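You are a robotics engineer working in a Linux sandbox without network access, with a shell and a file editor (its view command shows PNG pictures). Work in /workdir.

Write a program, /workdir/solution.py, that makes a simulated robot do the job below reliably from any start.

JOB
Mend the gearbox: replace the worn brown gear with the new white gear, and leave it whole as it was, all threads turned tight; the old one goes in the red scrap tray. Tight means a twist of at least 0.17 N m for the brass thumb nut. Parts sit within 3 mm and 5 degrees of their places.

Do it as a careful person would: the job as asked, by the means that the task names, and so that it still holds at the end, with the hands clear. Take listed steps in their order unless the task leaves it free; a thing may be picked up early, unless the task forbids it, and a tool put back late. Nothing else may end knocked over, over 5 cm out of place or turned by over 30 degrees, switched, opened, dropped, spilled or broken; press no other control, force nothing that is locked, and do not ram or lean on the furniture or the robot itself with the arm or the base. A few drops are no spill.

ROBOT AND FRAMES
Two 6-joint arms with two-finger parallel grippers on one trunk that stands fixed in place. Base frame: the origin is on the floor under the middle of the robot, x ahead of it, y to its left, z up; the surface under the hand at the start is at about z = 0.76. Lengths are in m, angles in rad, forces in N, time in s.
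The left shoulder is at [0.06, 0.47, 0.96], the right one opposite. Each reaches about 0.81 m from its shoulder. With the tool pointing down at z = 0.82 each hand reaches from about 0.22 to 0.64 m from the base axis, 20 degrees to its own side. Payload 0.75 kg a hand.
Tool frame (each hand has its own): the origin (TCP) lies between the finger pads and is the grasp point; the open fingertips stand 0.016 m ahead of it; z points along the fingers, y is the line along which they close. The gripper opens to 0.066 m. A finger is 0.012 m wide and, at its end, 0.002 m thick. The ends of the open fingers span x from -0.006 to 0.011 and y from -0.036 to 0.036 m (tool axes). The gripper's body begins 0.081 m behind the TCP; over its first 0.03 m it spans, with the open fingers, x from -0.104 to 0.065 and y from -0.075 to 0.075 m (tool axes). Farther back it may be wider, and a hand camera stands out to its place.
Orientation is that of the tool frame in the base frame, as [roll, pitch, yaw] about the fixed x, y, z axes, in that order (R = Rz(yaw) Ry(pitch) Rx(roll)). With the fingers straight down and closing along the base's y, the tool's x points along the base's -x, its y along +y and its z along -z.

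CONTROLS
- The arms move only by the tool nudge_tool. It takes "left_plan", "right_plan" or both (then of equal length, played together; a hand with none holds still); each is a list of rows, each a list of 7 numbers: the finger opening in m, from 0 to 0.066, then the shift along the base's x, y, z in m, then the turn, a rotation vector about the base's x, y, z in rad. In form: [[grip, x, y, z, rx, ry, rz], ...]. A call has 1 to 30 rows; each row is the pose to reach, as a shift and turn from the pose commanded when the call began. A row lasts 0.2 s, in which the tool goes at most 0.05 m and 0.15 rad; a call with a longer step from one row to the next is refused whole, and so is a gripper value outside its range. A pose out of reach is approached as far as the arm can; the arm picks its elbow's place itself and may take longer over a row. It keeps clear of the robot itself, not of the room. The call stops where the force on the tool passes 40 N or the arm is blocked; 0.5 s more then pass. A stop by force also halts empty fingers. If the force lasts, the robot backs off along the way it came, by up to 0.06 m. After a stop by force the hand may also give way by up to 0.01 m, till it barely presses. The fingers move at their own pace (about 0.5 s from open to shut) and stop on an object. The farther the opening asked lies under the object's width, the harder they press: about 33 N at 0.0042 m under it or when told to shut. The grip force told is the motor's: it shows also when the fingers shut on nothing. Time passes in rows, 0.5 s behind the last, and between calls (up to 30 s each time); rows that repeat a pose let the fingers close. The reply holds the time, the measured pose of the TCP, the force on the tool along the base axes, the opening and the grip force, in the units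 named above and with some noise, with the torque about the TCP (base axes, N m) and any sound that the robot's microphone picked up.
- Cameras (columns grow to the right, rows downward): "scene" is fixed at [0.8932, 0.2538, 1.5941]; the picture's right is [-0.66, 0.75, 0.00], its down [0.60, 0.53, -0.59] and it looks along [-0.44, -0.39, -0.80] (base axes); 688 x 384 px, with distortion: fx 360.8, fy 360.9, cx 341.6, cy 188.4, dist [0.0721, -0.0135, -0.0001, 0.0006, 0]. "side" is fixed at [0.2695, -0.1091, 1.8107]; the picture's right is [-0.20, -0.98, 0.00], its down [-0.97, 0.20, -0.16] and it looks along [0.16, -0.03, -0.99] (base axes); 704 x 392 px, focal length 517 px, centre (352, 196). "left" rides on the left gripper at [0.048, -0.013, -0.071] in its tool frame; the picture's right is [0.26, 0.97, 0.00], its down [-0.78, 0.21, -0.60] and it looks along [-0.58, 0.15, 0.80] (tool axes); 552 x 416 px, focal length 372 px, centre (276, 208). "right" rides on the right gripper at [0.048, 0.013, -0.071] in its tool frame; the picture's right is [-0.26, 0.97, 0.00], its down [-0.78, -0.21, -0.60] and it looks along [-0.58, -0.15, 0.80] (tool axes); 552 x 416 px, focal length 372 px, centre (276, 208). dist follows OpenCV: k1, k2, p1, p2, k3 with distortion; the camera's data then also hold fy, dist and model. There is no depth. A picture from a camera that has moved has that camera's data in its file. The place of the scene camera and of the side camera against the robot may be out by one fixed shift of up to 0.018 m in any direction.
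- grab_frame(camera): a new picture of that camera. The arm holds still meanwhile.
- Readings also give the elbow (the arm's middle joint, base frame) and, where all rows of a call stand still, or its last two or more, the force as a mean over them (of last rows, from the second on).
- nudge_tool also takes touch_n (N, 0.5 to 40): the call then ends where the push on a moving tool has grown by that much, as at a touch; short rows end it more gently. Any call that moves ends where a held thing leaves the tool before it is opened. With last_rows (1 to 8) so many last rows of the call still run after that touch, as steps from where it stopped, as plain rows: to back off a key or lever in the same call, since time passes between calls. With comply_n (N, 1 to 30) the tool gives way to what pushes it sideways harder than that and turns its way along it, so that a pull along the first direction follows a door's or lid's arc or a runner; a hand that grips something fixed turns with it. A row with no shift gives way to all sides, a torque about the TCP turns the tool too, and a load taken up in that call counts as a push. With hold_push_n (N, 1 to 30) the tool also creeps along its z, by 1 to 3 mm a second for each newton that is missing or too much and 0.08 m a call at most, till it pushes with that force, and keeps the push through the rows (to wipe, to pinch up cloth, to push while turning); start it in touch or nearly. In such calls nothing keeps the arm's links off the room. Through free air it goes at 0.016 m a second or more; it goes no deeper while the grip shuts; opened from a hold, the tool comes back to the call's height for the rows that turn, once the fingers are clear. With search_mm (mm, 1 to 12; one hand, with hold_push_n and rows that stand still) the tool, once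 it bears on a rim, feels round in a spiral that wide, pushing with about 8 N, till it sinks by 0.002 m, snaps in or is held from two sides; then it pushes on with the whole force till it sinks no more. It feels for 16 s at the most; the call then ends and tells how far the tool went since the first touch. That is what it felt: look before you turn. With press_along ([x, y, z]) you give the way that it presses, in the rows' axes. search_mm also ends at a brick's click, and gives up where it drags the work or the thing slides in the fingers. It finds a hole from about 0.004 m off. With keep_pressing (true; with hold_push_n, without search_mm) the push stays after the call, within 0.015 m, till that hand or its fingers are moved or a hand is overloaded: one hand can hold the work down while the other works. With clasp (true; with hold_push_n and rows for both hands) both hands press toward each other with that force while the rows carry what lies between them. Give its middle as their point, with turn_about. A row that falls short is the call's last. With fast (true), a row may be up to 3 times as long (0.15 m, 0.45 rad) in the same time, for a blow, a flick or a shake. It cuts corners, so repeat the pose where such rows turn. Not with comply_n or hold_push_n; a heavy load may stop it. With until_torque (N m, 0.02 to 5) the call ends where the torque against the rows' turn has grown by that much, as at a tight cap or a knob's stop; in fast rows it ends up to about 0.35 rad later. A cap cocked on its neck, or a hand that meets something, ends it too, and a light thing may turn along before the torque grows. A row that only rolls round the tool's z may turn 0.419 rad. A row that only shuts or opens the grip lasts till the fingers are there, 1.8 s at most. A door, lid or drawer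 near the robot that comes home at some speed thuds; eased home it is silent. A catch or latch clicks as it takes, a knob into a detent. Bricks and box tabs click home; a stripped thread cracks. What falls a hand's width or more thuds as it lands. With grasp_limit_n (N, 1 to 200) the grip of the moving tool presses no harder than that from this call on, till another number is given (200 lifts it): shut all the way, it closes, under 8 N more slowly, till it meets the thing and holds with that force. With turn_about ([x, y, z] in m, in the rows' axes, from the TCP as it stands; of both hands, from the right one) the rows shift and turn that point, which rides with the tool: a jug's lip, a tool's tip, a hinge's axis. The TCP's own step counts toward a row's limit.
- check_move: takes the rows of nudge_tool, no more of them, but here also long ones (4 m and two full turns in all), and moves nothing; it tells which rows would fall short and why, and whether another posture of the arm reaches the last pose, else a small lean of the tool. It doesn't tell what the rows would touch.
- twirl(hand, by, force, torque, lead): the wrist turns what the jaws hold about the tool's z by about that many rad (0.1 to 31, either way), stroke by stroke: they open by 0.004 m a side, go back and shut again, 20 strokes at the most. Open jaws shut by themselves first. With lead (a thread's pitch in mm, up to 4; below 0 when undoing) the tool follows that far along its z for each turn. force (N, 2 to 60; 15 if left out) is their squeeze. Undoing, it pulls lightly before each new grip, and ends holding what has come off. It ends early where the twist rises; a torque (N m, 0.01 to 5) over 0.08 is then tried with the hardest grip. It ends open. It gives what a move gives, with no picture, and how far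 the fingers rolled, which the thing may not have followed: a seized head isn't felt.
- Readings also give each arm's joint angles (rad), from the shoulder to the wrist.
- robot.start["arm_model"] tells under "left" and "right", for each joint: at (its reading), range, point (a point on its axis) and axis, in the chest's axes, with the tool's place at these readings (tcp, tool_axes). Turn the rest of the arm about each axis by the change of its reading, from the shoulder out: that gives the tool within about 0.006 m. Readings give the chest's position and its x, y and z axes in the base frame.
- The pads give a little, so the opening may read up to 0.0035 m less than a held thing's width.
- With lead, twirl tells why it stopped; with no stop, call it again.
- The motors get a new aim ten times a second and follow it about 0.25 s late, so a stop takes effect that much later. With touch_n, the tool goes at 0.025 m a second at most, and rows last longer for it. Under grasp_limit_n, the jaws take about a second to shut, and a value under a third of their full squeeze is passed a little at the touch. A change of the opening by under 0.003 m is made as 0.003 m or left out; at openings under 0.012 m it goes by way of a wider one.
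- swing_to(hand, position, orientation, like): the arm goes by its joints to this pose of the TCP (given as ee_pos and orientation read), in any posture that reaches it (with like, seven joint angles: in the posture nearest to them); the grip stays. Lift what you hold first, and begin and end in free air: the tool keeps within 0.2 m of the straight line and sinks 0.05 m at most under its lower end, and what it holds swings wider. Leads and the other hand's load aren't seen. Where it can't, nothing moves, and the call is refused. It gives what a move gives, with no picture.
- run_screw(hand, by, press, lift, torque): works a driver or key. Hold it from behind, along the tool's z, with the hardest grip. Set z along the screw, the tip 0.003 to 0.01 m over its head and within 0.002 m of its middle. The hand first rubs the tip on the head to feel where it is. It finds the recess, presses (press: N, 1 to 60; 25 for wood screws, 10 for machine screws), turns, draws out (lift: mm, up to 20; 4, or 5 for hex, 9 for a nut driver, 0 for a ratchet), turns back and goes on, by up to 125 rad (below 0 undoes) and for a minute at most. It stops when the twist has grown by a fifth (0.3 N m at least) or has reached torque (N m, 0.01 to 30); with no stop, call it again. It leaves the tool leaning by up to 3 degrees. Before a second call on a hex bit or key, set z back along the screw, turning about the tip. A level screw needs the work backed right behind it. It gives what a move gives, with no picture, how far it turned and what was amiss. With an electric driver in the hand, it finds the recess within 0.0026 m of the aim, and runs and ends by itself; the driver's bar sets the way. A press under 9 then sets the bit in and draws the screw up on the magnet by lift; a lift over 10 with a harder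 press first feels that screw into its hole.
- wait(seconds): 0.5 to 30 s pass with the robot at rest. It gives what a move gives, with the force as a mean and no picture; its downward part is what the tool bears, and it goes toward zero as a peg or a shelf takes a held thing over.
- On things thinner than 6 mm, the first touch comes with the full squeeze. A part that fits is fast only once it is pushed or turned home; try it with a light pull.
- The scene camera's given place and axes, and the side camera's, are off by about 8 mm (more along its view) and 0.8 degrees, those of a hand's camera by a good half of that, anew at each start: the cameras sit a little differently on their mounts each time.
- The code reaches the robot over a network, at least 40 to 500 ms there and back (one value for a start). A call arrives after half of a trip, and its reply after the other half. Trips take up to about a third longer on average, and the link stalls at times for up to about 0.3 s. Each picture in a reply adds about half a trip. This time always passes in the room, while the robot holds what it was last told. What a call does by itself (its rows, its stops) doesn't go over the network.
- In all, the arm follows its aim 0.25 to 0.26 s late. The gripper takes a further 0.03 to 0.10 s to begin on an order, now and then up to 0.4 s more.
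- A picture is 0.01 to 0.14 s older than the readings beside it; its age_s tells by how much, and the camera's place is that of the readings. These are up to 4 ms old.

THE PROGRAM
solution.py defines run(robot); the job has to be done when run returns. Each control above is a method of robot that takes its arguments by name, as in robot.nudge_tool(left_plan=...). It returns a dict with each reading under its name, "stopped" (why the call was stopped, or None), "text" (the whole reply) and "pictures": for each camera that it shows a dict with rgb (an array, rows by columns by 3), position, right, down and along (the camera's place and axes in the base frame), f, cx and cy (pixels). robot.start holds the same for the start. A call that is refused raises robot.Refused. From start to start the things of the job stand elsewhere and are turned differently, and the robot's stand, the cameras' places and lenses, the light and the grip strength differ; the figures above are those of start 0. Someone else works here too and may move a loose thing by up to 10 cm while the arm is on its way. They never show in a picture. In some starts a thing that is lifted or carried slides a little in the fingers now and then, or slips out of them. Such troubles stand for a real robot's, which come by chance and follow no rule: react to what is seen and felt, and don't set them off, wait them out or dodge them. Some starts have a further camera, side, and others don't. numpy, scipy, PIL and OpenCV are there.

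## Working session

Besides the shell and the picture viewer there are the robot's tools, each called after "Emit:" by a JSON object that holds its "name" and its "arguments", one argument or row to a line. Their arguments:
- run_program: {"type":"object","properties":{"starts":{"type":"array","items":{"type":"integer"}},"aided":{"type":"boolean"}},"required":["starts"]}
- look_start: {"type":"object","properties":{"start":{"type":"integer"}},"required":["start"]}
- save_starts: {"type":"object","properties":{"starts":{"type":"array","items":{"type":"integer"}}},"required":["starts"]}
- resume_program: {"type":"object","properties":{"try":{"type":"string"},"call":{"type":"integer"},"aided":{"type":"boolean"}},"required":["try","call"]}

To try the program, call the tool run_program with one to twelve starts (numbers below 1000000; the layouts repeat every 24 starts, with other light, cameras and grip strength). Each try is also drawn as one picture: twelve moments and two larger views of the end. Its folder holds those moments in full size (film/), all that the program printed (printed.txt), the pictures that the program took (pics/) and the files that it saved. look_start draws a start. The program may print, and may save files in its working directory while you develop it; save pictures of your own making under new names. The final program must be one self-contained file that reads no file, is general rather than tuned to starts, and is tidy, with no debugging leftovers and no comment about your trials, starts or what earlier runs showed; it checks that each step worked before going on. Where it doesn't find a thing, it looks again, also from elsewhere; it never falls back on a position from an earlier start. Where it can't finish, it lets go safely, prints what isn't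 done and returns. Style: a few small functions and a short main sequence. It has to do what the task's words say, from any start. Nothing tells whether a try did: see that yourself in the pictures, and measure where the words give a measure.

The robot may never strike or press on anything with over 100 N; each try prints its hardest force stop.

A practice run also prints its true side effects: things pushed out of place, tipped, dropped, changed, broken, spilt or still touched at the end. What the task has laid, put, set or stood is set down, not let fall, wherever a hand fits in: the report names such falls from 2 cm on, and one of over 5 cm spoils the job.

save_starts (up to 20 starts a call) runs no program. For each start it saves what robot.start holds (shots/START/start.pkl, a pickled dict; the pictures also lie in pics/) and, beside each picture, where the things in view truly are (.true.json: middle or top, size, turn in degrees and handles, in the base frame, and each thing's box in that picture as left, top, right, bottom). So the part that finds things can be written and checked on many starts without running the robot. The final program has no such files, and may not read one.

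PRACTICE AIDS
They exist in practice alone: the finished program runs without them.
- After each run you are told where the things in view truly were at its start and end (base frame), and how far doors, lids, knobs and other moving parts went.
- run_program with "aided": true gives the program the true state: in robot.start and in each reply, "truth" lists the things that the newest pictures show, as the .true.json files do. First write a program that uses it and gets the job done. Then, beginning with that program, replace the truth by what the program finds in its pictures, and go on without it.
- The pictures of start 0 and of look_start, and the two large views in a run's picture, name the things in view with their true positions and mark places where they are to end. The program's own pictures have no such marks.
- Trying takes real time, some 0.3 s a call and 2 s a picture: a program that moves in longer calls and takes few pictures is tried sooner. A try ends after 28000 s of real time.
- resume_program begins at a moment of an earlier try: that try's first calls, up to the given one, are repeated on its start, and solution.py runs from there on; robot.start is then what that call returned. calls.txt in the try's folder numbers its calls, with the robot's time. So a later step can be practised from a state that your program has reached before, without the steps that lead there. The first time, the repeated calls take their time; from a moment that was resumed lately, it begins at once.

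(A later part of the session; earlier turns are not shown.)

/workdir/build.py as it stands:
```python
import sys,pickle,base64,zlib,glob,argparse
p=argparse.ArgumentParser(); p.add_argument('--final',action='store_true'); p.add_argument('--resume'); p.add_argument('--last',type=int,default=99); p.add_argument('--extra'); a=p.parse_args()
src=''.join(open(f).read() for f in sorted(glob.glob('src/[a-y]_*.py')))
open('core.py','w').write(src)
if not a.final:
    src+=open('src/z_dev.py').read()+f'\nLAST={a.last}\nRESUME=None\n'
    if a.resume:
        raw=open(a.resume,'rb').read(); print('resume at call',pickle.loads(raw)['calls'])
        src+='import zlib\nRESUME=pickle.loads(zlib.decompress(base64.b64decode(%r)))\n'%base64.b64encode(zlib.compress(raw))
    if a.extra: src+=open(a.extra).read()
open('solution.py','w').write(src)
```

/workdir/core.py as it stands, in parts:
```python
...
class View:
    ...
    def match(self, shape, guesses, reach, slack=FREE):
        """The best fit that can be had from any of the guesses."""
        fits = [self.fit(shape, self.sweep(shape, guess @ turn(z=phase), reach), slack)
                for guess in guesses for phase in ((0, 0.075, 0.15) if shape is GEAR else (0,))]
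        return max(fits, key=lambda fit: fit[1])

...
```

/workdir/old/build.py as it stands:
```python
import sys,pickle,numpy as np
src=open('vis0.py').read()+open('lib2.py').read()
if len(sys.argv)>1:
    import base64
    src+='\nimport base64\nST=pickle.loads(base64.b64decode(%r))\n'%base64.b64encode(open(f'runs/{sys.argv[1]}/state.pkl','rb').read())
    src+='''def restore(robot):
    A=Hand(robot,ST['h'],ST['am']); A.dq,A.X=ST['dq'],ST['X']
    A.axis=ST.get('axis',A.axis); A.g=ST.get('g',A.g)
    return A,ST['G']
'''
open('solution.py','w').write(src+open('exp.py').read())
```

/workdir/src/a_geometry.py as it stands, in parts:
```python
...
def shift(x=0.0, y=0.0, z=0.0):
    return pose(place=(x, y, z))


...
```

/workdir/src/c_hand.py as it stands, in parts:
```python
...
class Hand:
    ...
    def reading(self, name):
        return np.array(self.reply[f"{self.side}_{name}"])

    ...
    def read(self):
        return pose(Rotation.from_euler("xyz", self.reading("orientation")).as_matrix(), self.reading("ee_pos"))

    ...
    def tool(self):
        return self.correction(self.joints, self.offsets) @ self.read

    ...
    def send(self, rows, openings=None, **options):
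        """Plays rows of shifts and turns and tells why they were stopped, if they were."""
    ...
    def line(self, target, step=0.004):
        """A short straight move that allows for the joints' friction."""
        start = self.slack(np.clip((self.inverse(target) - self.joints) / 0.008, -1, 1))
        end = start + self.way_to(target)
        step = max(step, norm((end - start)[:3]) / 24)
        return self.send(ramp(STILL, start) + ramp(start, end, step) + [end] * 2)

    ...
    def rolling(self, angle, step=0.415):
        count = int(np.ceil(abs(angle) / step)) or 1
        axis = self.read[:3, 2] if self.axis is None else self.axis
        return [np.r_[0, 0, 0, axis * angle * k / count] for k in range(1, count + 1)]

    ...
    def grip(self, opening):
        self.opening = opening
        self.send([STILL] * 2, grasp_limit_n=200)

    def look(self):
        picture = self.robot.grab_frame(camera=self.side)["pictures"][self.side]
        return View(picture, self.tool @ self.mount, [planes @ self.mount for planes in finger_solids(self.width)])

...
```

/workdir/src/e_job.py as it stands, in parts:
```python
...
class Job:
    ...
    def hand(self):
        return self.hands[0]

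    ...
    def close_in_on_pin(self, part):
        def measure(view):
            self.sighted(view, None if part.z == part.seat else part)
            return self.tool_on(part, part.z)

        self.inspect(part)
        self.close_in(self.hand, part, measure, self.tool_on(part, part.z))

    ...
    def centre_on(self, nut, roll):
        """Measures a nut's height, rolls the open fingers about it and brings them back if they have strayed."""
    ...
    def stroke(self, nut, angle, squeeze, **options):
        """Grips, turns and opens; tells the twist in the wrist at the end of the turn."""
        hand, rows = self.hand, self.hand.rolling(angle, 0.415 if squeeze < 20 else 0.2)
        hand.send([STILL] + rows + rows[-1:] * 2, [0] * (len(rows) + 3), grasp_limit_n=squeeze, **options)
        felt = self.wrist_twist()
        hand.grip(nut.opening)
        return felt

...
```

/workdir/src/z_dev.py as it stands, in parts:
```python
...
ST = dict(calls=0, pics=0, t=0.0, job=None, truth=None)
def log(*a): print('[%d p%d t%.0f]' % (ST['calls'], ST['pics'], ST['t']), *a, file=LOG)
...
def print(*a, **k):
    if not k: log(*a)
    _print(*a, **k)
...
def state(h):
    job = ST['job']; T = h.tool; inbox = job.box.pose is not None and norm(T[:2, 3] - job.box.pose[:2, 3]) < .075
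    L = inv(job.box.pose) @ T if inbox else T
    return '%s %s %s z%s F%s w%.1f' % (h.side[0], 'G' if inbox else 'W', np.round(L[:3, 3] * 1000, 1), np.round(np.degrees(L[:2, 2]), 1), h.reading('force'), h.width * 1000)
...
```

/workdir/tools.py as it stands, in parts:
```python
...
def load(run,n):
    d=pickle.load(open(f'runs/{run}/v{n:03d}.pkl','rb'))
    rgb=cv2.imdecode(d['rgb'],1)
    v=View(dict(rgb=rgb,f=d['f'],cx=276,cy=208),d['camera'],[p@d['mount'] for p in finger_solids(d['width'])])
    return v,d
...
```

```bash
cd /workdir && for s in 4 5 6 7 10 3; do echo "== $s"; grep -h "TORQUE" runs/023_start$s/log.txt | cut -c1-140; done; df -h /workdir | tail -1
```

```text
== 4
[551 p167 t1093]    TORQUE [0.13] [0.44]
[561 p168 t1109]    TORQUE [0.13 0.1 ] [0.44 0.69]
[655 p187 t1307]    TORQUE [0.1] [0.17]
[665 p188 t1323]    TORQUE [0.1  0.07] [0.17 0.04]
[679 p192 t1346]    TORQUE [0.1  0.07] [0.17 0.04 0.47]
[685 p193 t1355]    TORQUE [0.1  0.07] [0.17 0.04 0.47 0.13]
[691 p194 t1365]    TORQUE [0.1  0.07] [0.17 0.04 0.47 0.13 0.21]
[697 p195 t1374]    TORQUE [0.1  0.07] [0.17 0.04 0.47 0.13 0.21 0.06]
[705 p196 t1386]    TORQUE [0.1  0.07] [0.17 0.04 0.47 0.13 0.21 0.06 0.22]
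[711 p197 t1395]    TORQUE [0.1  0.07] [0.17 0.04 0.47 0.13 0.21 0.06 0.22 0.35]
[721 p198 t1410]    TORQUE [0.1  0.07] [0.17 0.04 0.47 0.13 0.21 0.06 0.22 0.35 0.08]
[727 p199 t1420]    TORQUE [0.1  0.07] [0.17 0.04 0.47 0.13 0.21 0.06 0.22 0.35 0.08 0.05]
[733 p200 t1429]    TORQUE [0.1  0.07] [ 0.17  0.04  0.47  0.13  0.21  0.06  0.22  0.35  0.08  0.05 -0.06]
[741 p201 t1441]    TORQUE [0.1  0.07] [ 0.17  0.04  0.47  0.13  0.21  0.06  0.22  0.35  0.08  0.05 -0.06  0.29]
== 5
[670 p198 t1367]    TORQUE [0.14] [0.27]
[680 p199 t1382]    TORQUE [0.14 0.13] [ 0.27 -0.02]
[694 p203 t1405]    TORQUE [0.14 0.13] [ 0.27 -0.02 -0.03]
[751 p217 t1495]    TORQUE [0.15] [0.01]
[773 p222 t1530]    TORQUE [0.15 0.19] [0.01 0.45]
[781 p223 t1542]    TORQUE [0.15 0.19] [0.01 0.45 0.41]
[856 p239 t1681]    TORQUE [0.09] [0.16]
[864 p240 t1693]    TORQUE [0.09 0.12] [0.16 0.14]
[872 p241 t1704]    TORQUE [0.09 0.12] [0.16 0.14 0.16]
[878 p242 t1712]    TORQUE [0.09 0.12] [0.16 0.14 0.16 0.47]
[886 p243 t1724]    TORQUE [0.09 0.12] [0.16 0.14 0.16 0.47 0.16]
[894 p244 t1735]    TORQUE [0.09 0.12] [0.16 0.14 0.16 0.47 0.16 0.43]
== 6
[553 p151 t939]    TORQUE [0.09] [0.37]
[563 p152 t953]    TORQUE [0.09 0.12] [0.37 0.38]
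[642 p168 t1084]    TORQUE [0.08] [0.15]
[650 p169 t1095]    TORQUE [0.08 0.14] [0.15 0.2 ]
[656 p170 t1103]    TORQUE [0.08 0.14] [0.15 0.2  0.17]
[662 p171 t1111]    TORQUE [0.08 0.14] [0.15 0.2  0.17 0.15]
[668 p172 t1119]    TORQUE [0.08 0.14] [0.15 0.2  0.17 0.15 0.14]
[676 p173 t1129]    TORQUE [0.08 0.14] [0.15 0.2  0.17 0.15 0.14 0.24]
[682 p174 t1138]    TORQUE [0.08 0.14] [0.15 0.2  0.17 0.15 0.14 0.24 0.32]
[690 p175 t1148]    TORQUE [0.08 0.14] [0.15 0.2  0.17 0.15 0.14 0.24 0.32 0.34]
== 7
[466 p137 t828]    TORQUE [0.12] [0.3]
[474 p138 t839]    TORQUE [0.12 0.12] [0.3  0.34]
[482 p139 t850]    TORQUE [0.12 0.12] [0.3  0.34 0.17]
[488 p140 t858]    TORQUE [0.12 0.12] [0.3  0.34 0.17 0.2 ]
[494 p141 t866]    TORQUE [0.12 0.12] [0.3  0.34 0.17 0.2  0.28]
[504 p142 t880]    TORQUE [0.12 0.12] [0.3  0.34 0.17 0.2  0.28 0.22]
[510 p143 t888]    TORQUE [0.12 0.12] [0.3  0.34 0.17 0.2  0.28 0.22 0.24]
[518 p144 t899]    TORQUE [0.12 0.12] [0.3  0.34 0.17 0.2  0.28 0.22 0.24 0.16]
[524 p145 t907]    TORQUE [0.12 0.12] [0.3  0.34 0.17 0.2  0.28 0.22 0.24 0.16 0.26]
[532 p146 t918]    TORQUE [0.12 0.12] [0.3  0.34 0.17 0.2  0.28 0.22 0.24 0.16 0.26 0.13]
[538 p147 t926]    TORQUE [0.12 0.12] [0.3  0.34 0.17 0.2  0.28 0.22 0.24 0.16 0.26 0.13 0.07]
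[544 p148 t934]    TORQUE [0.12 0.12] [0.3  0.34 0.17 0.2  0.28 0.22 0.24 0.16 0.26 0.13 0.07 0.15]
[635 p168 t1092]    TORQUE [0.13] [0.04]
[645 p169 t1106]    TORQUE [0.13 0.08] [0.04 0.3 ]
[651 p170 t1114]    TORQUE [0.13 0.08] [0.04 0.3  0.32]
== 10
[486 p136 t837]    TORQUE [0.12] [0.5]
[496 p137 t850]    TORQUE [0.12 0.14] [0.5  0.48]
[590 p158 t1011]    TORQUE [0.14] [0.18]
[600 p159 t1024]    TORQUE [0.14 0.11] [0.18 0.47]
[608 p160 t1034]    TORQUE [0.14 0.11] [0.18 0.47 0.09]
[616 p161 t1044]    TORQUE [0.14 0.11] [0.18 0.47 0.09 0.13]
[622 p162 t1052]    TORQUE [0.14 0.11] [0.18 0.47 0.09 0.13 0.07]
[630 p163 t1062]    TORQUE [0.14 0.11] [0.18 0.47 0.09 0.13 0.07 0.71]
[636 p164 t1070]    TORQUE [0.14 0.11] [0.18 0.47 0.09 0.13 0.07 0.71 0.7 ]
== 3
[609 p170 t1090]    TORQUE [0.09] [0.24]
[617 p171 t1101]    TORQUE [0.09 0.13] [0.24 0.2 ]
[623 p172 t1110]    TORQUE [0.09 0.13] [0.24 0.2  0.13]
[629 p173 t1119]    TORQUE [0.09 0.13] [0.24 0.2  0.13 0.25]
[651 p177 t1151]    TORQUE [0.09 0.13] [0.24 0.2  0.13 0.25 0.18]
[657 p178 t1160]    TORQUE [0.09 0.13] [0.24 0.2  0.13 0.25 0.18 0.27]
[663 p179 t1168]    TORQUE [0.09 0.13] [0.24 0.2  0.13 0.25 0.18 0.27 0.34]
[673 p180 t1183]    TORQUE [0.09 0.13] [ 0.24  0.2   0.13  0.25  0.18  0.27  0.34 -0.04]
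[681 p181 t1195]    TORQUE [0.09 0.13] [ 0.24  0.2   0.13  0.25  0.18  0.27  0.34 -0.04  0.35]
[770 p201 t1359]    TORQUE [0.05] [0.33]
[780 p202 t1373]    TORQUE [0.05 0.09] [0.33 0.32]
/dev/vda        252G  5.7G   76G   7% /
```

```bash
cd /workdir && for s in 3 4 5 6 7 8 9 10; do echo "== $s"; grep -h "Setback:\|FAILED\|SOUND" runs/023_start$s/log.txt | grep -v "^Setback\|^[a-zA-Z_.]*Setback" | cut -c1-130; done; ls runs/023_start9 | grep -v "^[ov][0-9]"
```

```text
== 3
[67 p28 t125]       SOUND ['heard: pop'] [('heard', 'pop')]
[518 p151 t928] Setback: the thumb nut is not on its stud
[807 p211 t1425] Setback: the knob is not in its place
[879 p241 t1555] FAILED in step 13 Unfinished("the knob can't be found")
== 4
[56 p26 t107]       SOUND ['heard: pop'] [('heard', 'pop')]
[369 p111 t717] Setback: the cover is not where it was
[382 p116 t746] Setback: it found no way there; nothing moved
[397 p121 t773] Setback: the fingers missed the cover
[765 p210 t1486]       SOUND ['heard: snap'] [('heard', 'snap')]
== 5
[70 p29 t129]       SOUND ['heard: pop'] [('heard', 'pop')]
[402 p121 t795] Setback: the cover doesn't go home
[422 p128 t839] Setback: it found no way there; nothing moved
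[464 p142 t968] Setback: the cover doesn't go home
[702 p206 t1419] Setback: the fingers don't get around the thumb nut
[922 p255 t1786]       SOUND ['heard: snap'] [('heard', 'snap')]
== 6
[75 p31 t123]       SOUND ['heard: pop'] [('heard', 'pop')]
[715 p184 t1194]       SOUND ['heard: snap'] [('heard', 'snap')]
== 7
[64 p30 t114]       SOUND ['heard: pop'] [('heard', 'pop')]
[675 p179 t1154]       SOUND ['heard: snap'] [('heard', 'snap')]
== 8
[78 p32 t176]       SOUND ['heard: pop'] [('heard', 'pop')]
[271 p73 t597] Setback: the gearbox is not where it was
[767 p194 t1640] Setback: the knob is not in its place
[835 p222 t1783] FAILED in step 13 Unfinished("the knob can't be found")
== 9
[76 p32 t163] Setback: the fingers don't get around the knob
[95 p39 t199]       SOUND ['heard: pop'] [('heard', 'pop')]
[395 p109 t816] Setback: the new gear is not where it was
[686 p188 t1381] Setback: the gearbox is not where it was
[757 p217 t1513] FAILED in step 12 Unfinished("the thumb nut can't be found")
== 10
[71 p29 t119]       SOUND ['heard: pop'] [('heard', 'pop')]
[664 p174 t1115]       SOUND ['heard: snap'] [('heard', 'snap')]
calls.txt
chart.png
film
film.png
log.txt
moves.pkl
pics
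printed.txt
solution.py
state00.pkl
state01.pkl
state02.pkl
state03.pkl
state04.pkl
state05.pkl
state06.pkl
state07.pkl
state08.pkl
state09.pkl
state10.pkl
state11.pkl
state12.pkl
```

```bash
cd /workdir && cat runs/023_start4/printed.txt | tail -30; awk '/^\[645 /,/^\[742 /' runs/023_start4/log.txt | grep -v "track box\|match NUT" | cut -c1-170 | head -90
```

```text
Setback: the cover is not where it was
Setback: it found no way there; nothing moved
Setback: the fingers missed the cover
DONE real 2109
```

```bash
cd /workdir && grep -n "STEP 13" runs/023_start4/log.txt; n=$(grep -n "STEP 13" runs/023_start4/log.txt | cut -d: -f1); sed -n "$((n-125)),$((n))p" runs/023_start4/log.txt | grep -v "track box\|match NUT" | sed 's/  */ /g; s/grasp_limit_n/g/' | cut -c1-150
```

```text
851:[743 p202 t1444] STEP 13 put_on knob real 2039 cpu 46
[623 p183 t1243] NUT 4.57 [-2.66 -0.96 -3.45] [ 0.4 0.35 -0.89]
[624 p183 t1244] line miss [1.2 1.8 1.9] l G [44.3 1.3 30.6] z[0.2 0.1] F[ 3.7 -2.2 2.7] w36.4
[625 p183 t1246] NUT 4.57 [-2.35 -0.75 -2.95] [ 0.27 0.25 -0.2 ]
[626 p183 t1250] send {'g': 15} l G [46.6 0.3 31.2] z[0.8 0.3] F[-9.7 9.1 0.4] w23.8 M[ 0.01 -0.27 0.08] q6 2.69
[627 p183 t1252] grip l G [46.8 0.3 31.2] z[0.9 0.3] F[-2.7 2.8 -0.3] w35.6 ff 0.0
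[630 p184 t1256] ON PIN thumb nut [-0.4 -0.32 2.91] 0.71
[631 p184 t1259] NUT 2.91 [ 0.55 -1.64 -5.42] [ 0.33 0.27 -0.06]
[632 p184 t1261] line miss [-0.2 1.3 0.5] l G [44.6 -0.1 27.5] z[ 0. -0.1] F[-9.9 10.3 -0.5] w35.6
[633 p184 t1263] NUT 2.91 [-0.03 -1.82 -0.89] [-0.21 -0.1 -0.62]
[634 p184 t1267] send {'g': 15} l G [46. -0.8 27.4] z[ 0.3 -0.2] F[-12.7 10.7 -0.1] w23.8 M[-0.12 0.04 0.14] q6 2.68
[635 p184 t1269] grip l G [46. -1. 27.4] z[ 0.3 -0.2] F[-2.9 2.3 0.3] w35.6 ff 0.1
[638 p185 t1273] ON PIN thumb nut [-0.27 -0. 1.52] 0.69
[639 p185 t1276] NUT 1.52 [-1.37 -0.23 -6.54] [0.2 0.29 0.18]
[640 p185 t1278] line miss [-0.2 1.4 0.4] l G [44.6 -0.1 26. ] z[0.1 0.2] F[ 1. -1.4 2.5] w35.6
[641 p185 t1279] NUT 1.52 [ 0.56 -1.48 -0.94] [-0.06 -0.14 -0.07]
[642 p185 t1285] send {'g': 15} l G [45.8 -0.6 25.7] z[0.5 0.1] F[-9.6 8.7 0.8] w23.9 M[-0.16 -0.21 0.04] q6 2.69
[643 p185 t1286] grip l G [45.9 -0.7 25.8] z[ 0.5 -0. ] F[-2.1 2.5 -0.6] w35.8 ff 0.0
[646 p186 t1290] ON PIN thumb nut [-0.37 -0.07 0.73] 0.81
[647 p186 t1293] NUT 0.73 [ 0.46 -2.89 -2.23] [-0.15 0.06 -0.24]
[650 p187 t1297] ON PIN thumb nut [-0.45 -0.22 1.03] 0.77
[651 p187 t1299] NUT 1.03 [-1.35 -2.61 0.68] [0.12 0.78 0.31]
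[655 p187 t1307] grip l G [43. -0.1 23.6] z[0.4 0.3] F[-2. 0.4 0.3] w36.4 ff 0.1
[655 p187 t1307] TORQUE [0.1] [0.17]
[658 p188 t1310] ON PIN thumb nut [-0.3 -0.05 0.51] 0.78
[659 p188 t1312] NUT 0.51 [-1.57 -3.48 -1.75] [ 0.24 0.86 -0.24]
[660 p188 t1314] line miss [-0.1 0.4 -1. ] l G [45.6 -0.1 23.6] z[-0.3 -0.1] F[-10.8 11.9 -0.4] w36.4
[661 p188 t1315] NUT 0.51 [-0.27 0.17 0.15] [-0.14 -0.02 -0.32]
[664 p188 t1322] STOP stopped in row 9 (left hand): the held thing left the tool; the commanded pose is now the measured one
[665 p188 t1323] grip l G [28.8 0.4 22.5] z[-2.2 -1.8] F[-0.7 1.4 0. ] w36.0 ff 0.0
[665 p188 t1323] TORQUE [0.1 0.07] [0.17 0.04]
[666 p188 t1326] line miss [ 0.7 -0.7 2.3] l G [29.5 1. 49.7] z[-2. -1.5] F[ 0. -0.5 -4.9] w36.0
[668 p189 t1327] ON PIN thumb nut [ 0.1 -0.02 1.09] 0.85
[669 p189 t1331] settle miss [-1.4 -1.3 -0.3] l G [47.2 -1.5 46.8] z[-0.1 -0.1] F[-1.5 -0.2 2. ] w36.0
[670 p190 t1331] ON PIN thumb nut [-0.02 -0.71 1.78] 0.80
[671 p190 t1334] settle miss [-1. 0.6 -2.7] l G [45.3 -1. 45.2] z[-0.1 -0.1] F[ 0.6 -0.6 1.4] w36.0
[672 p191 t1334] ON PIN thumb nut [-0.03 -0.71 1.85] 0.87
[673 p191 t1337] line miss [-1.2 0. -2.6] l G [45.9 -1.2 23.3] z[-0.3 -0.5] F[ 2.1 -1.4 3.4] w36.0
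[676 p192 t1340] ON PIN thumb nut [-0.13 -0.71 1.47] 0.76
[677 p192 t1342] NUT 1.47 [-0.94 0.99 0.31] [-0.15 -0.12 0.16]
[679 p192 t1346] grip l G [46.3 0.6 25.7] z[-0.3 -0.2] F[-2.3 1.8 -1. ] w36.4 ff 0.0
[679 p192 t1346] TORQUE [0.1 0.07] [0.17 0.04 0.47]
[682 p193 t1349] ON PIN thumb nut [-0.08 -0.76 1.53] 0.76
[683 p193 t1351] NUT 1.53 [-0.1 0.06 0.9 ] [-0.25 -0.4 -0.12]
[685 p193 t1355] grip l G [43.7 1.1 24.7] z[-0.4 -0.2] F[-2.2 1.5 -1.9] w35.6 ff 0.2
[685 p193 t1355] TORQUE [0.1 0.07] [0.17 0.04 0.47 0.13]
[688 p194 t1358] ON PIN thumb nut [-0.16 -0.73 1.6 ] 0.85
[689 p194 t1360] NUT 1.60 [-0.49 -1.35 -0.46] [-0.23 -0.27 0.16]
[691 p194 t1365] grip l G [39.9 -1.5 25.6] z[-1.4 -1. ] F[-2.1 3.3 -1.3] w36.0 ff 0.1
[691 p194 t1365] TORQUE [0.1 0.07] [0.17 0.04 0.47 0.13 0.21]
[694 p195 t1368] ON PIN thumb nut [-0.12 -0.5 1.35] 0.76
[695 p195 t1370] NUT 1.35 [-0.1 -2.4 0.14] [-0.25 -0.4 -0.35]
[697 p195 t1374] grip l G [40.7 1.8 24.9] z[-0.2 -0.3] F[-0.9 0.3 -1.4] w36.4 ff 0.1
[697 p195 t1374] TORQUE [0.1 0.07] [0.17 0.04 0.47 0.13 0.21 0.06]
[700 p196 t1377] ON PIN thumb nut [-0.19 -0.81 1.66] 0.72
[701 p196 t1379] NUT 1.66 [ 0.11 -3.71 -0.68] [-0.57 -0.23 -0.22]
[702 p196 t1380] line miss [-0.2 0.9 1.2] l G [45.1 -0.2 26.9] z[ 0.1 -0.1] F[-5.4 6.4 -0.8] w36.4
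[703 p196 t1382] NUT 1.66 [ 0.09 0.58 -1.17] [ 0.5 -0.01 -0.36]
[705 p196 t1386] grip l G [43.5 0.6 28.2] z[-0. 0.] F[-3.9 4.1 -1.5] w36.2 ff 0.0
[705 p196 t1386] TORQUE [0.1 0.07] [0.17 0.04 0.47 0.13 0.21 0.06 0.22]
[708 p197 t1389] ON PIN thumb nut [-0.18 -0.79 1.74] 0.80
[709 p197 t1391] NUT 1.74 [-0.14 -1.38 -2.95] [ 0.28 0.04 -0.06]
[711 p197 t1395] grip l G [43. 1.2 28.4] z[0.5 0.1] F[ 3. -3. 0.2] w36.2 ff 0.1
[711 p197 t1395] TORQUE [0.1 0.07] [0.17 0.04 0.47 0.13 0.21 0.06 0.22 0.35]
[714 p198 t1398] ON PIN thumb nut [-0.12 -0.69 1.6 ] 0.85
[715 p198 t1400] NUT 1.60 [-1.73 -1.81 -4.83] [ 0.42 0.17 -0.83]
[716 p198 t1402] line miss [ 0.4 -0.1 1.3] l G [46.1 0.4 27. ] z[0.3 0.1] F[-7.3 5.6 2. ] w36.2
[717 p198 t1403] NUT 1.60 [-0.11 0.87 -3.93] [ 0.29 0.09 -0.25]
[718 p198 t1405] line miss [-1.1 0.5 -0.6] l G [45.5 -1.1 25.1] z[ 0.1 -0. ] F[ 4.2 -4.2 1.2] w36.2
[719 p198 t1406] NUT 1.60 [ 0.64 -0.87 0.59] [-0.05 0.11 0.25]
[721 p198 t1410] grip l G [43.9 0.1 25. ] z[-0.2 0.1] F[-0.8 1.2 -1.5] w35.6 ff 0.0
[721 p198 t1410] TORQUE [0.1 0.07] [0.17 0.04 0.47 0.13 0.21 0.06 0.22 0.35 0.08]
[724 p199 t1413] ON PIN thumb nut [-0.15 -0.55 1.52] 0.78
[725 p199 t1415] NUT 1.52 [ 0.82 -2.37 0.49] [-0.32 -0.09 0.04]
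[727 p199 t1420] grip l G [41.8 0.1 26.3] z[-0.4 -0.1] F[-7.5 6.5 -1.3] w35.6 ff 0.0
[727 p199 t1420] TORQUE [0.1 0.07] [0.17 0.04 0.47 0.13 0.21 0.06 0.22 0.35 0.08 0.05]
[730 p200 t1422] ON PIN thumb nut [-0.12 -0.85 1.69] 0.78
[731 p200 t1424] NUT 1.69 [-0.21 -1.8 -1.41] [ 0. 0.09 -0.06]
[733 p200 t1429] grip l G [42.2 -0.6 27.5] z[-0.1 -0.2] F[-5. 4.8 -1.8] w36.2 ff 0.1
[733 p200 t1429] TORQUE [0.1 0.07] [ 0.17 0.04 0.47 0.13 0.21 0.06 0.22 0.35 0.08 0.05 -0.06]
[736 p201 t1432] ON PIN thumb nut [-0.15 -0.79 1.59] 0.76
[737 p201 t1434] NUT 1.59 [ 0.56 -3.59 -1.13] [-0.17 -0.23 -0.25]
[738 p201 t1435] line miss [ 0.2 1.3 -1. ] l G [44.7 0.3 24.7] z[0.2 0.2] F[-10.5 10.5 0.4] w36.2
[739 p201 t1436] NUT 1.59 [-0.64 -1.6 0.44] [ 0.14 0.23 -0.43]
[741 p201 t1441] grip l G [43.5 1.9 27.3] z[0.1 0.1] F[-6.9 6.9 -2.3] w35.8 ff 0.0
[741 p201 t1441] TORQUE [0.1 0.07] [ 0.17 0.04 0.47 0.13 0.21 0.06 0.22 0.35 0.08 0.05 -0.06 0.29]
[742 p201 t1444] line miss [ 2.3 -2. 3.7] l G [45.7 4.1 71. ] z[0.6 0.7] F[ 6.1 -4.4 -3.3] w35.8
[743 p202 t1444] ON PIN thumb nut [-0. 0.17 1.37] 0.87
[743 p202 t1444] STEP 13 put_on knob real 2039 cpu 46
```

```bash
cd /workdir && grep -l "until_torque" runs/*/log.txt runs/*/printed.txt runs/*/calls.txt 2>/dev/null | head -30; grep -h -A1 -B1 "until_torque" runs/0{17,18,19,20,21,22}*/log.txt | sed 's/  */ /g; s/grasp_limit_n/g/' | cut -c1-190 | head -60
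```

```text
grep: runs/017*/log.txt: No such file or directory
```

```bash
cd /workdir && grep -l "twirl" runs/*/calls.txt 2>/dev/null | head; head -5 runs/023_start4/calls.txt; ls runs | head -40; ls
```

```text
runs/008_start2/calls.txt
1 2.5 s swing_to
2 2.8 s grab_frame
3 5.3 s swing_to
4 5.7 s grab_frame
5 9.4 s nudge_tool
003_start1
004_start1
004_start2
005_start1
005_start6
006_start2
007_start2
008_start2
009_start2
010_start2
011_start2
011_start9
012_start2
012_start9
013_start2
014_start2
015_start2
016_start2
017_start2
018_start0
018_start1
018_start2
018_start3
019_start1
019_start18
019_start2
020_start1
020_start18
020_start2
021_start2
022_start0
022_start1
022_start18
022_start2
023_start10
023_start3
023_start4
023_start5
023_start6
023_start7
build.py
core.py
exp.py
lg.sh
lib2.py
log.txt
mont.py
mv.py
old
pics
plot.py
runs
sb.sh
shots
solution.py
src
start0
tools.py
v
vis0.py
```

```bash
cd /workdir && grep -l "until_torque" runs/*/solution.py; grep -l "twirl" runs/*/solution.py; grep -n -B6 -A8 "until_torque" runs/008_start2/solution.py | head -60; cat runs/008_start2/printed.txt | cut -c1-220 | tail -40
```

```text
runs/018_start0/solution.py
runs/018_start1/solution.py
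runs/018_start2/solution.py
runs/018_start3/solution.py
runs/008_start2/solution.py
over p [ 360.09 -422.16  801.67] z [ 0.17 -0.1 ] F [ 1.  -0.8  2.1] M [ 0.   -0.05  0.03] w 20.3 33.1 t 66
   stopped: stopped in row 7 (right hand): the force on the tool changed by as much as was asked; the commanded pose now lies on the row's line, as far along as the tool got
touch 787.0 p [ 361.15 -420.16  785.35] z [ 0.4  -0.08] F [1.7 0.6 0.3] M [ 0.05 -0.05  0.06] w 20.3 33.3 t 68
open p [ 360.74 -420.92  785.42] z [ 0.21 -0.28] F [ 0.3 -0.5 -0.5] M [ 0.09 -0.08  0.07] w 45.2 0.0 t 69
hover p [43.17  2.65 55.08] z [-0.34  0.67] F [2.  0.6 4.1] M [-0.07  0.1   0.13] w 40.3 0.1 t 82
hover p [46.21  0.99 49.68] z [-0.11 -0.03] F [ 1.6 -0.6  3.7] M [0.01 0.04 0.12] w 40.3 0.0 t 85
hover p [46.55 -0.93 49.48] z [0.38 0.02] F [-1.1 -1.4  2.6] M [ 0.08 -0.08  0.13] w 40.3 0.0 t 87
down p [44.57  0.68 22.2 ] z [0.39 0.03] F [1.4 0.7 4.1] M [-0.02  0.11  0.11] w 40.3 0.0 t 89
down p [44.58  0.46 21.76] z [0.49 0.14] F [1.4 0.7 4.1] M [-0.02  0.11  0.11] w 40.3 0.0 t 89
9, 0.48, 1.2612]
right_ee_pos: [0.4782, -0.197, 0.8656]
right_orientation: [3.117, 0.054, 0.506]
right_force: [3.7, 1.9, 1.3]
right_torque: [0.22, 0.24, -0.13]
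right_gripper_width: 0.0238
right_finger_force: 33.1
right_joint angles: [0.586, 0.642, 0.0, 1.267, -0.021, 1.286, -3.056]
right_elbow: [0.249, -0.3442, 1.1649]
chest position: [-0.0001, 0.0, 0.96]
chest axes: [[1.0, 0.0, 0.0], [0.0, 1.0, 0.0], [0.0, 0.0, 1.0]]
fingers rolled: -2.251
strokes: 6
stopped: the arm has no room for the strokes the arm has no room for the strokes {'stopped': 'the arm has no room for the strokes', 'time': 131.5, 'fingers rolled': -2.251, 'strokes': 6}
twirl p [45.46  0.62 21.48] z [ 1.17 -0.35] F [3.7 1.9 1.3] M [ 0.22  0.24 -0.13] w 23.8 33.1 t 132
[{'name': 'brass thumb nut', 'centre': [0.496, -0.102, 0.855], 'size': [0.025, 0.025, 0.019], 'yaw': -102.0, 'tilt': 0, 'foot_top_z': [0.846, 0.865]}, {'name': 'brass thumb nut', 'centre': [0.477, -0.192, 0.856], 'size':
```

```bash
cd /workdir && for r in 018_start2 019_start2 020_start2 021_start2 022_start2; do echo "== $r"; grep -n -B3 -A3 "until_torque\|def tighten" runs/$r/solution.py | cut -c1-160 | head -30; grep -h "STEP" runs/$r/log.txt | tail -1; done; grep -h "send {" runs/018_start*/log.txt | grep -v "grasp_limit_n': 15}" | sed 's/  */ /g; s/grasp_limit_n/g/' | cut -c1-170 | head -20
```

```text
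== 018_start2
1235-                continue
1236-            hand.grip(0)
1237-            for _ in range(2):
1238:                stop = hand.send(hand.rolling(SWEEP / 2, 0.1), until_torque=0.25)
1239-                print("   TORQUE", hand.reading("torque"), hand.joints[5], stop)
1240-                if stop:
1241-                    break
[88 p34 t140] STEP 2 stage new gear real 220 cpu 19
== 019_start2
1186-                return self.tighten(nut, height)
1187-        raise Setback("the thumb nut doesn't run down")
1188-
1189:    def tighten(self, nut, height):
1190-        hand = self.hand
1191-        for force in (12, 20, 200):
1192-            self.centre_on(nut, -0.4, height)
[191 p70 t336] STEP 4 take_off thumb nut real 451 cpu 18
== 020_start2
1193-                return self.tighten(nut, height)
1194-        raise Setback("the thumb nut doesn't run down")
1195-
1196:    def tighten(self, nut, height):
1197-        hand = self.hand
1198-        for force in (12, 20, 200):
1199-            self.centre_on(nut, -0.4, height)
[135 p49 t267] STEP 4 take_off thumb nut real 345 cpu 22
== 021_start2
1193-                return self.tighten(nut, height)
1194-        raise Setback("the thumb nut doesn't run down")
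1195-
1196:    def tighten(self, nut, height):
1197-        hand = self.hand
1198-        for force in (12, 20, 200):
1199-            self.centre_on(nut, -0.4, height)
== 022_start2
1196-                return self.tighten(nut, height)
1197-        raise Setback("the thumb nut doesn't run down")
1198-
1199:    def tighten(self, nut, height):
1200-        hand = self.hand
1201-        for force in (12, 20, 200):
1202-            self.centre_on(nut, -0.4, height)
[612 p183 t1102] STEP 13 put_on knob real 1614 cpu 39
[180 p64 t315] send {'touch_n': 5} r W [ 413.7 -403.2 787.8] z[9. 2.1] F[ 0.3 0.3 -0.3] w14.1 M[ 0.15 -0.21 0.08] q6 -0.04
```

```bash
cd /workdir && cat > /tmp/y1.py <<'E'
import sys,pickle,re,numpy as np
for s in (4,5,6,7,10,3):
    run=f'023_start{s}'; print('==',run)
    L=open(f'runs/{run}/log.txt').read().split('\n')
    rows=[]
    for l in L:
        m=re.match(r'\[(\d+) p(\d+) t\d+\]\s+TORQUE \[(.*?)\] \[(.*?)\]',l)
        if m: rows.append((int(m[2]),m[4].split()))
    out=''
    for p,f in rows:
        ys=[]
        for q in (p-1,p,p+1):
            d=pickle.load(open(f'runs/{run}/v{q:03d}.pkl','rb'))
            t=[t for t in d['truth'] if 'nut' in t['name']]
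            t.sort(key=lambda t:np.linalg.norm(np.array(t['centre'][:2])-d['tool'][:2,3]))
            ys.append(t[0]['yaw'] if t else None)
        if len(f)==1: out+='\n  %s %s'%(ys[0],ys[1])
        out+=' (%s) %s'%(f[-1],ys[2])
    print(out)
E
python /tmp/y1.py; python - <<'E'
import pickle
d=pickle.load(open('/workdir/runs/023_start4/v200.pkl','rb'))
for t in d['truth']: print(t)
E
```

```text
== 023_start4

  -87.0 -87.0 (0.44) -136.0 (0.69) -150.0
  -97.0 -97.0 (0.17) -162.0 (0.04) -169.0 (0.47) -172.0 (0.13) -173.0 (0.21) -173.0 (0.06) -174.0 (0.22) -174.0 (0.35) -175.0 (0.08) -175.0 (0.05) -175.0 (-0.06) 174.0 (0.29) 174.0
== 023_start5

  -164.0 -164.0 (0.27) -171.0 (-0.02) -173.0 (-0.03) -174.0
  -174.0 -174.0 (0.01) -176.0 (0.45) -177.0 (0.41) -177.0
  17.0 17.0 (0.16) -46.0 (0.14) -108.0 (0.16) -172.0 (0.47) 152.0 (0.16) 151.0 (0.43) 151.0
== 023_start6

  -19.0 -19.0 (0.37) -85.0 (0.38) -142.0
  175.0 175.0 (0.15) 114.0 (0.2) 53.0 (0.17) -8.0 (0.15) -72.0 (0.14) -137.0 (0.24) 171.0 (0.32) 163.0 (0.34) 162.0
== 023_start7

  -76.0 -76.0 (0.3) -122.0 (0.34) -123.0 (0.17) -124.0 (0.2) -125.0 (0.28) -125.0 (0.22) -127.0 (0.24) -127.0 (0.16) -128.0 (0.26) -128.0 (0.13) -128.0 (0.07) -129.0 (0.15) -129.0
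  -109.0 -109.0 (0.04) -122.0 (0.3) -125.0 (0.32) -125.0
== 023_start10

  -54.0 -54.0 (0.5) -118.0 (0.48) -119.0
  -45.0 -45.0 (0.18) -107.0 (0.47) -128.0 (0.09) -129.0 (0.13) -129.0 (0.07) -130.0 (0.71) -140.0 (0.7) -141.0
== 023_start3

  -91.0 -91.0 (0.24) -148.0 (0.2) 152.0 (0.13) 93.0 (0.25) 33.0 (0.18) -27.0 (0.27) -86.0 (0.34) -120.0 (-0.04) -125.0 (0.35) -126.0
  7.0 7.0 (0.33) -56.0 (0.32) -66.0
{'name': 'motor on its service plate', 'centre': [0.478, 0.089, 0.818], 'size': [0.28, 0.12, 0.116], 'yaw': -86.0, 'tilt': 0, 'foot_top_z': [0.76, 0.876]}
{'name': 'new white gear', 'centre': [0.46, 0.144, 0.818], 'size': [0.035, 0.035, 0.021], 'yaw': 160.0, 'tilt': 0, 'foot_top_z': [0.808, 0.829]}
{'name': 'clutch collar', 'centre': [0.459, 0.145, 0.835], 'size': [0.02, 0.02, 0.012], 'yaw': -102.0, 'tilt': 0, 'foot_top_z': [0.829, 0.841]}
{'name': 'gearbox cover', 'centre': [0.458, 0.153, 0.831], 'size': [0.115, 0.056, 0.03], 'yaw': -86.0, 'tilt': 0, 'foot_top_z': [0.816, 0.846]}
{'name': 'brass thumb nut', 'centre': [0.456, 0.199, 0.855], 'size': [0.025, 0.025, 0.019], 'yaw': -150.0, 'tilt': 0, 'foot_top_z': [0.846, 0.865]}
{'name': 'brass thumb nut', 'centre': [0.462, 0.107, 0.855], 'size': [0.025, 0.025, 0.019], 'yaw': -175.0, 'tilt': 0, 'foot_top_z': [0.846, 0.865]}
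{'name': 'pull knob', 'centre': [0.315, 0.16, 0.773], 'size': [0.022, 0.022, 0.026], 'yaw': -44.0, 'tilt': 0, 'foot_top_z': [0.76, 0.786]}
{'name': 'red scrap tray', 'top': [0.326, 0.011, 0.764], 'size': [0.1, 0.1], 'yaw': -87.0}
{'name': 'red scrap tray', 'centre': [0.326, 0.011, 0.774], 'size': [0.11, 0.11, 0.028], 'yaw': -87.0, 'tilt': 0, 'foot_top_z': [0.76, 0.788]}
{'name': 'leaflet', 'centre': [0.706, 0.244, 0.893], 'size': [0.42, 0.193, 0.265], 'yaw': -91.0, 'tilt': 0, 'foot_top_z': [0.76, 1.025]}
{'name': 'service board', 'centre': [0.402, 0.415, 0.768], 'size': [0.22, 0.25, 0.017], 'yaw': -78.0, 'tilt': 0, 'foot_top_z': [0.76, 0.777]}
{'name': 'red motor lead', 'centre': [0.755, -0.097, 0.832], 'corners': [[0.849, -0.114, 0.95], [0.771, -0.047, 0.79], [0.706, -0.126, 0.764], [0.729, -0.207, 0.767]], 'top_z': 0.95}
{'name': 'upper loop-side guard clip', 'centre': [0.783, 0.026, 1.06], 'handles': [[0.78, 0.027, 1.062]], 'moves': 'turns', 'axis': [0.11, -0.83, 0.54], 'pivot': [0.79, 0.025, 1.057], 'now': 80.0, 'shut_open': [0.0, 80.0]}
{'name': 'fan head', 'centre': [0.82, -0.104, 0.861], 'moves': 'turns', 'axis': [0.55, -0.83, -0.09], 'pivot': [0.888, -0.123, 0.89], 'now': 0.1, 'shut_open': [0.0, 35.0]}
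{'name': 'taped splice', 'centre': [0.714, -0.207, 0.765], 'size': [0.031, 0.042, 0.007], 'yaw': -90.0, 'tilt': 0, 'foot_top_z': [0.761, 0.769]}
```

```bash
cd /workdir && cat > /tmp/x_tight.py <<'E'

def yaw_now(job):
    job.hand.look()
    t = [t for t in ST['truth'] if 'nut' in t['name']]
    t.sort(key=lambda t: norm(np.array(t['centre'][:2]) - job.hand.tool[:2, 3]))
    return t[0]['yaw'] if t else None
def tq(job):
    h = job.hand
    return 'Tread %.3f Ttool %.3f roll %.3f %s' % (-h.reading('torque') @ h.read[:3, 2], -h.reading('torque') @ h.tool[:3, 2], h.roll, state(h))
def experiment(job):
    nut, h = job.box.nuts[0], job.hand
    job.close_in_on_pin(nut)
    log('X start yaw', yaw_now(job))
    def loosen(n):
        for _ in range(n):
            job.centre_on(nut, 0.55); job.stroke(nut, -1.1, 200); log('X loosened yaw', yaw_now(job))
    # first loosening in small steps
    job.centre_on(nut, 0.55); h.grip(0)
    for k in range(8):
        h.send(h.rolling(-0.06) * 3); log('X  step', tq(job), yaw_now(job))
    h.grip(nut.opening)
    loosen(2)
    for k in range(6):
        job.centre_on(nut, -0.55); h.grip(0); r0 = h.roll
        rows = h.rolling(1.1, 0.05)
        stop = h.send(rows + rows[-1:] * 2, until_torque=0.2)
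        log('X until .2 rolled %.2f' % (h.roll - r0), tq(job), yaw_now(job), stop and stop[:110])
        h.grip(nut.opening)
    loosen(2)
    job.centre_on(nut, -0.55); h.grip(0)
    for k in range(16):
        h.send(h.rolling(0.16 if k < 8 else 0.08) * 3); log('X  step', tq(job), yaw_now(job))
    h.grip(nut.opening)
    loosen(2)
    for k in range(2):
        job.centre_on(nut, 0)
        h.reply = h.robot.twirl(hand=h.side, by=4, force=15, torque=0.22, lead=1); h.axis = None
        log('X twirl', tq(job), yaw_now(job), {k: v for k, v in h.reply.items() if k in ('stopped', 'fingers rolled', 'strokes')}, h.reply['text'][-300:].replace('\n', '|'))
        h.grip(nut.opening)
    h.line(shift(z=0.04) @ h.tool)
def steps(job):
    return [(job.prepare,), (job.take_off, job.box.knob), (lambda: experiment(job),)]
E
python build.py --extra /tmp/x_tight.py
```

```text
(no output)
```

Emit:
{"name": "run_program", "arguments": {
  "starts": [4,6,7],
  "aided": true
}}

```text
start 4: the program ran to its end; ended at 507 s after 277 calls; force stops 0; side effects: none; picture: runs/024_start4/film.png
truly, at the start (base frame, m): motor on its service plate middle [0.479, 0.089, 0.818], turned -87.0 degrees; new white gear middle [0.299, 0.371, 0.779], turned -127.0 degrees; gearbox cover middle [0.46, 0.153, 0.831], turned -87.0 degrees; brass thumb nut middle [0.457, 0.199, 0.855], turned -87.0 degrees; brass thumb nut middle [0.463, 0.107, 0.855], turned -87.0 degrees; pull knob middle [0.46, 0.145, 0.877], turned -87.0 degrees; red scrap tray top [0.326, 0.011, 0.764], turned -87.0 degrees; red scrap tray middle [0.326, 0.011, 0.774], turned -87.0 degrees
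truly, at the end (base frame, m): motor on its service plate middle [0.476, 0.091, 0.818], turned -85.0 degrees; new white gear middle [0.299, 0.371, 0.779], turned -127.0 degrees; gearbox cover middle [0.455, 0.155, 0.831], turned -85.0 degrees; brass thumb nut middle [0.451, 0.201, 0.855], turned -85.0 degrees; brass thumb nut middle [0.459, 0.109, 0.855], turned -97.0 degrees; pull knob middle [0.31, 0.21, 0.773], turned -44.0 degrees; red scrap tray top [0.326, 0.011, 0.764], turned -87.0 degrees; red scrap tray middle [0.326, 0.011, 0.774], turned -87.0 degrees; leaflet middle [0.706, 0.244, 0.893], turned -91.0 degrees; service board middle [0.402, 0.415, 0.768], turned -78.0 degrees; red motor lead middle [0.755, -0.097, 0.832]; upper loop-side guard clip middle [0.783, 0.026, 1.06], turned to 80.0 degrees (shut 0.0, open 80.0); fan head middle [0.82, -0.104, 0.861], turned to 0.1 degrees (shut 0.0, open 35.0); taped splice middle [0.714, -0.207, 0.765], turned -90.0 degrees
truly, parts that move: test block lid turns from 0 (shut) to 100 (open) degrees: -0 at the start, -0 to -0 on the way, -0 at the end; upper loop-side guard clip turns from 0 (shut) to 80 (open) degrees: 80 at the start, 80 to 80 on the way, 80 at the end; fan head turns from 0 (shut) to 35 (open) degrees: 0.1 at the start, 0.1 to 0.1 on the way, 0.1 at the end
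DONE real 735

start 6: the program ran to its end; ended at 395 s after 279 calls; force stops 0; side effects: none; picture: runs/024_start6/film.png
truly, at the start (base frame, m): motor on its service plate middle [0.484, -0.091, 0.818], turned -81.0 degrees; new white gear middle [0.442, 0.189, 0.779], turned -130.0 degrees; gearbox cover middle [0.459, -0.029, 0.831], turned -81.0 degrees; brass thumb nut middle [0.451, 0.016, 0.855], turned -81.0 degrees; brass thumb nut middle [0.466, -0.074, 0.855], turned -81.0 degrees; pull knob middle [0.46, -0.037, 0.877], turned -81.0 degrees; red scrap tray top [0.313, -0.139, 0.764], turned -92.0 degrees; service board middle [0.427, 0.257, 0.768], turned -105.0 degrees; red scrap tray middle [0.313, -0.139, 0.774], turned -92.0 degrees; leaflet middle [0.722, 0.124, 0.893], turned -91.0 degrees
truly, at the end (base frame, m): motor on its service plate middle [0.483, -0.091, 0.818], turned -81.0 degrees; new white gear middle [0.442, 0.189, 0.779], turned -130.0 degrees; gearbox cover middle [0.458, -0.029, 0.831], turned -81.0 degrees; brass thumb nut middle [0.451, 0.016, 0.855], turned -81.0 degrees; brass thumb nut middle [0.466, -0.075, 0.855], turned -93.0 degrees; pull knob middle [0.457, -0.345, 0.773], turned -166.0 degrees; red scrap tray top [0.313, -0.139, 0.764], turned -92.0 degrees; red scrap tray middle [0.313, -0.139, 0.774], turned -92.0 degrees; leaflet middle [0.722, 0.124, 0.893], turned -91.0 degrees; red motor lead middle [0.755, -0.247, 0.832]; upper loop-side guard clip middle [0.783, -0.123, 1.06], turned to 80.0 degrees (shut 0.0, open 80.0); test block lid middle [0.572, 0.5, 0.79], turned to -0.0 degrees (shut 0.0, open 100.0); service board middle [0.427, 0.257, 0.768], turned -105.0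 degrees; quick-connect test block middle [0.58, 0.5, 0.781], turned -90.0 degrees; fan head middle [0.82, -0.254, 0.861], turned to 0.1 degrees (shut 0.0, open 35.0); taped splice middle [0.714, -0.357, 0.765], turned -90.0 degrees
truly, parts that move: test block lid turns from 0 (shut) to 100 (open) degrees: -0 at the start, -0 to -0 on the way, -0 at the end; upper loop-side guard clip turns from 0 (shut) to 80 (open) degrees: 80 at the start, 80 to 80 on the way, 80 at the end; fan head turns from 0 (shut) to 35 (open) degrees: 0.1 at the start, 0.1 to 0.1 on the way, 0.1 at the end
DONE real 617

start 7: the program ran to its end; ended at 436 s after 285 calls; force stops 0; side effects: none; picture: runs/024_start7/film.png
truly, at the start (base frame, m): motor on its service plate middle [0.503, 0.08, 0.818], turned -93.0 degrees; new white gear middle [0.388, 0.429, 0.779], turned 147.0 degrees; gearbox cover middle [0.491, 0.145, 0.831], turned -93.0 degrees; brass thumb nut middle [0.494, 0.191, 0.855], turned -93.0 degrees; brass thumb nut middle [0.489, 0.1, 0.855], turned -93.0 degrees; pull knob middle [0.491, 0.137, 0.877], turned -93.0 degrees; red scrap tray top [0.308, 0.101, 0.764], turned -85.0 degrees; red scrap tray middle [0.308, 0.101, 0.774], turned -85.0 degrees
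truly, at the end (base frame, m): motor on its service plate middle [0.502, 0.08, 0.818], turned -93.0 degrees; new white gear middle [0.388, 0.429, 0.779], turned 147.0 degrees; gearbox cover middle [0.491, 0.146, 0.831], turned -93.0 degrees; brass thumb nut middle [0.493, 0.191, 0.855], turned -93.0 degrees; brass thumb nut middle [0.488, 0.1, 0.855], turned -107.0 degrees; pull knob middle [0.374, 0.278, 0.773], turned -30.0 degrees; red scrap tray top [0.308, 0.101, 0.764], turned -85.0 degrees; red scrap tray middle [0.308, 0.101, 0.774], turned -85.0 degrees; red motor lead middle [0.755, 0.003, 0.832]; taped splice middle [0.714, -0.107, 0.765], turned -90.0 degrees; fan head middle [0.82, -0.004, 0.861], turned to 0.1 degrees (shut 0.0, open 35.0); leaflet middle [0.738, 0.366, 0.893], turned -97.0 degrees; service board middle [0.412, 0.468, 0.768], turned -91.0 degrees; fan rotor middle [0.908, 0.055, 0.925], turned to -0.1 degrees (shut 0.0, open 360.0); fan tilt joint middle [0.912, -0.047, 0.891], turned to -0.0 degrees (shut 0.0, open 25.0)
truly, parts that move: test block lid turns from 0 (shut) to 100 (open) degrees: -0 at the start, -0 to -0 on the way, -0 at the end; fan head turns from 0 (shut) to 35 (open) degrees: 0.1 at the start, 0.1 to 0.1 on the way, 0.1 at the end; lower loop-side guard clip turns from 0 (shut) to 80 (open) degrees: 80 at the start, 80 to 80 on the way, 80 at the end; fan rotor turns from 0 (shut) to 360 (open) degrees: -0.1 at the start, -0.1 to -0.1 on the way, -0.1 at the end; fan tilt joint turns from 0 (shut) to 25 (open) degrees: -0 at the start, -0 to -0 on the way, -0 at the end
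DONE real 661
```

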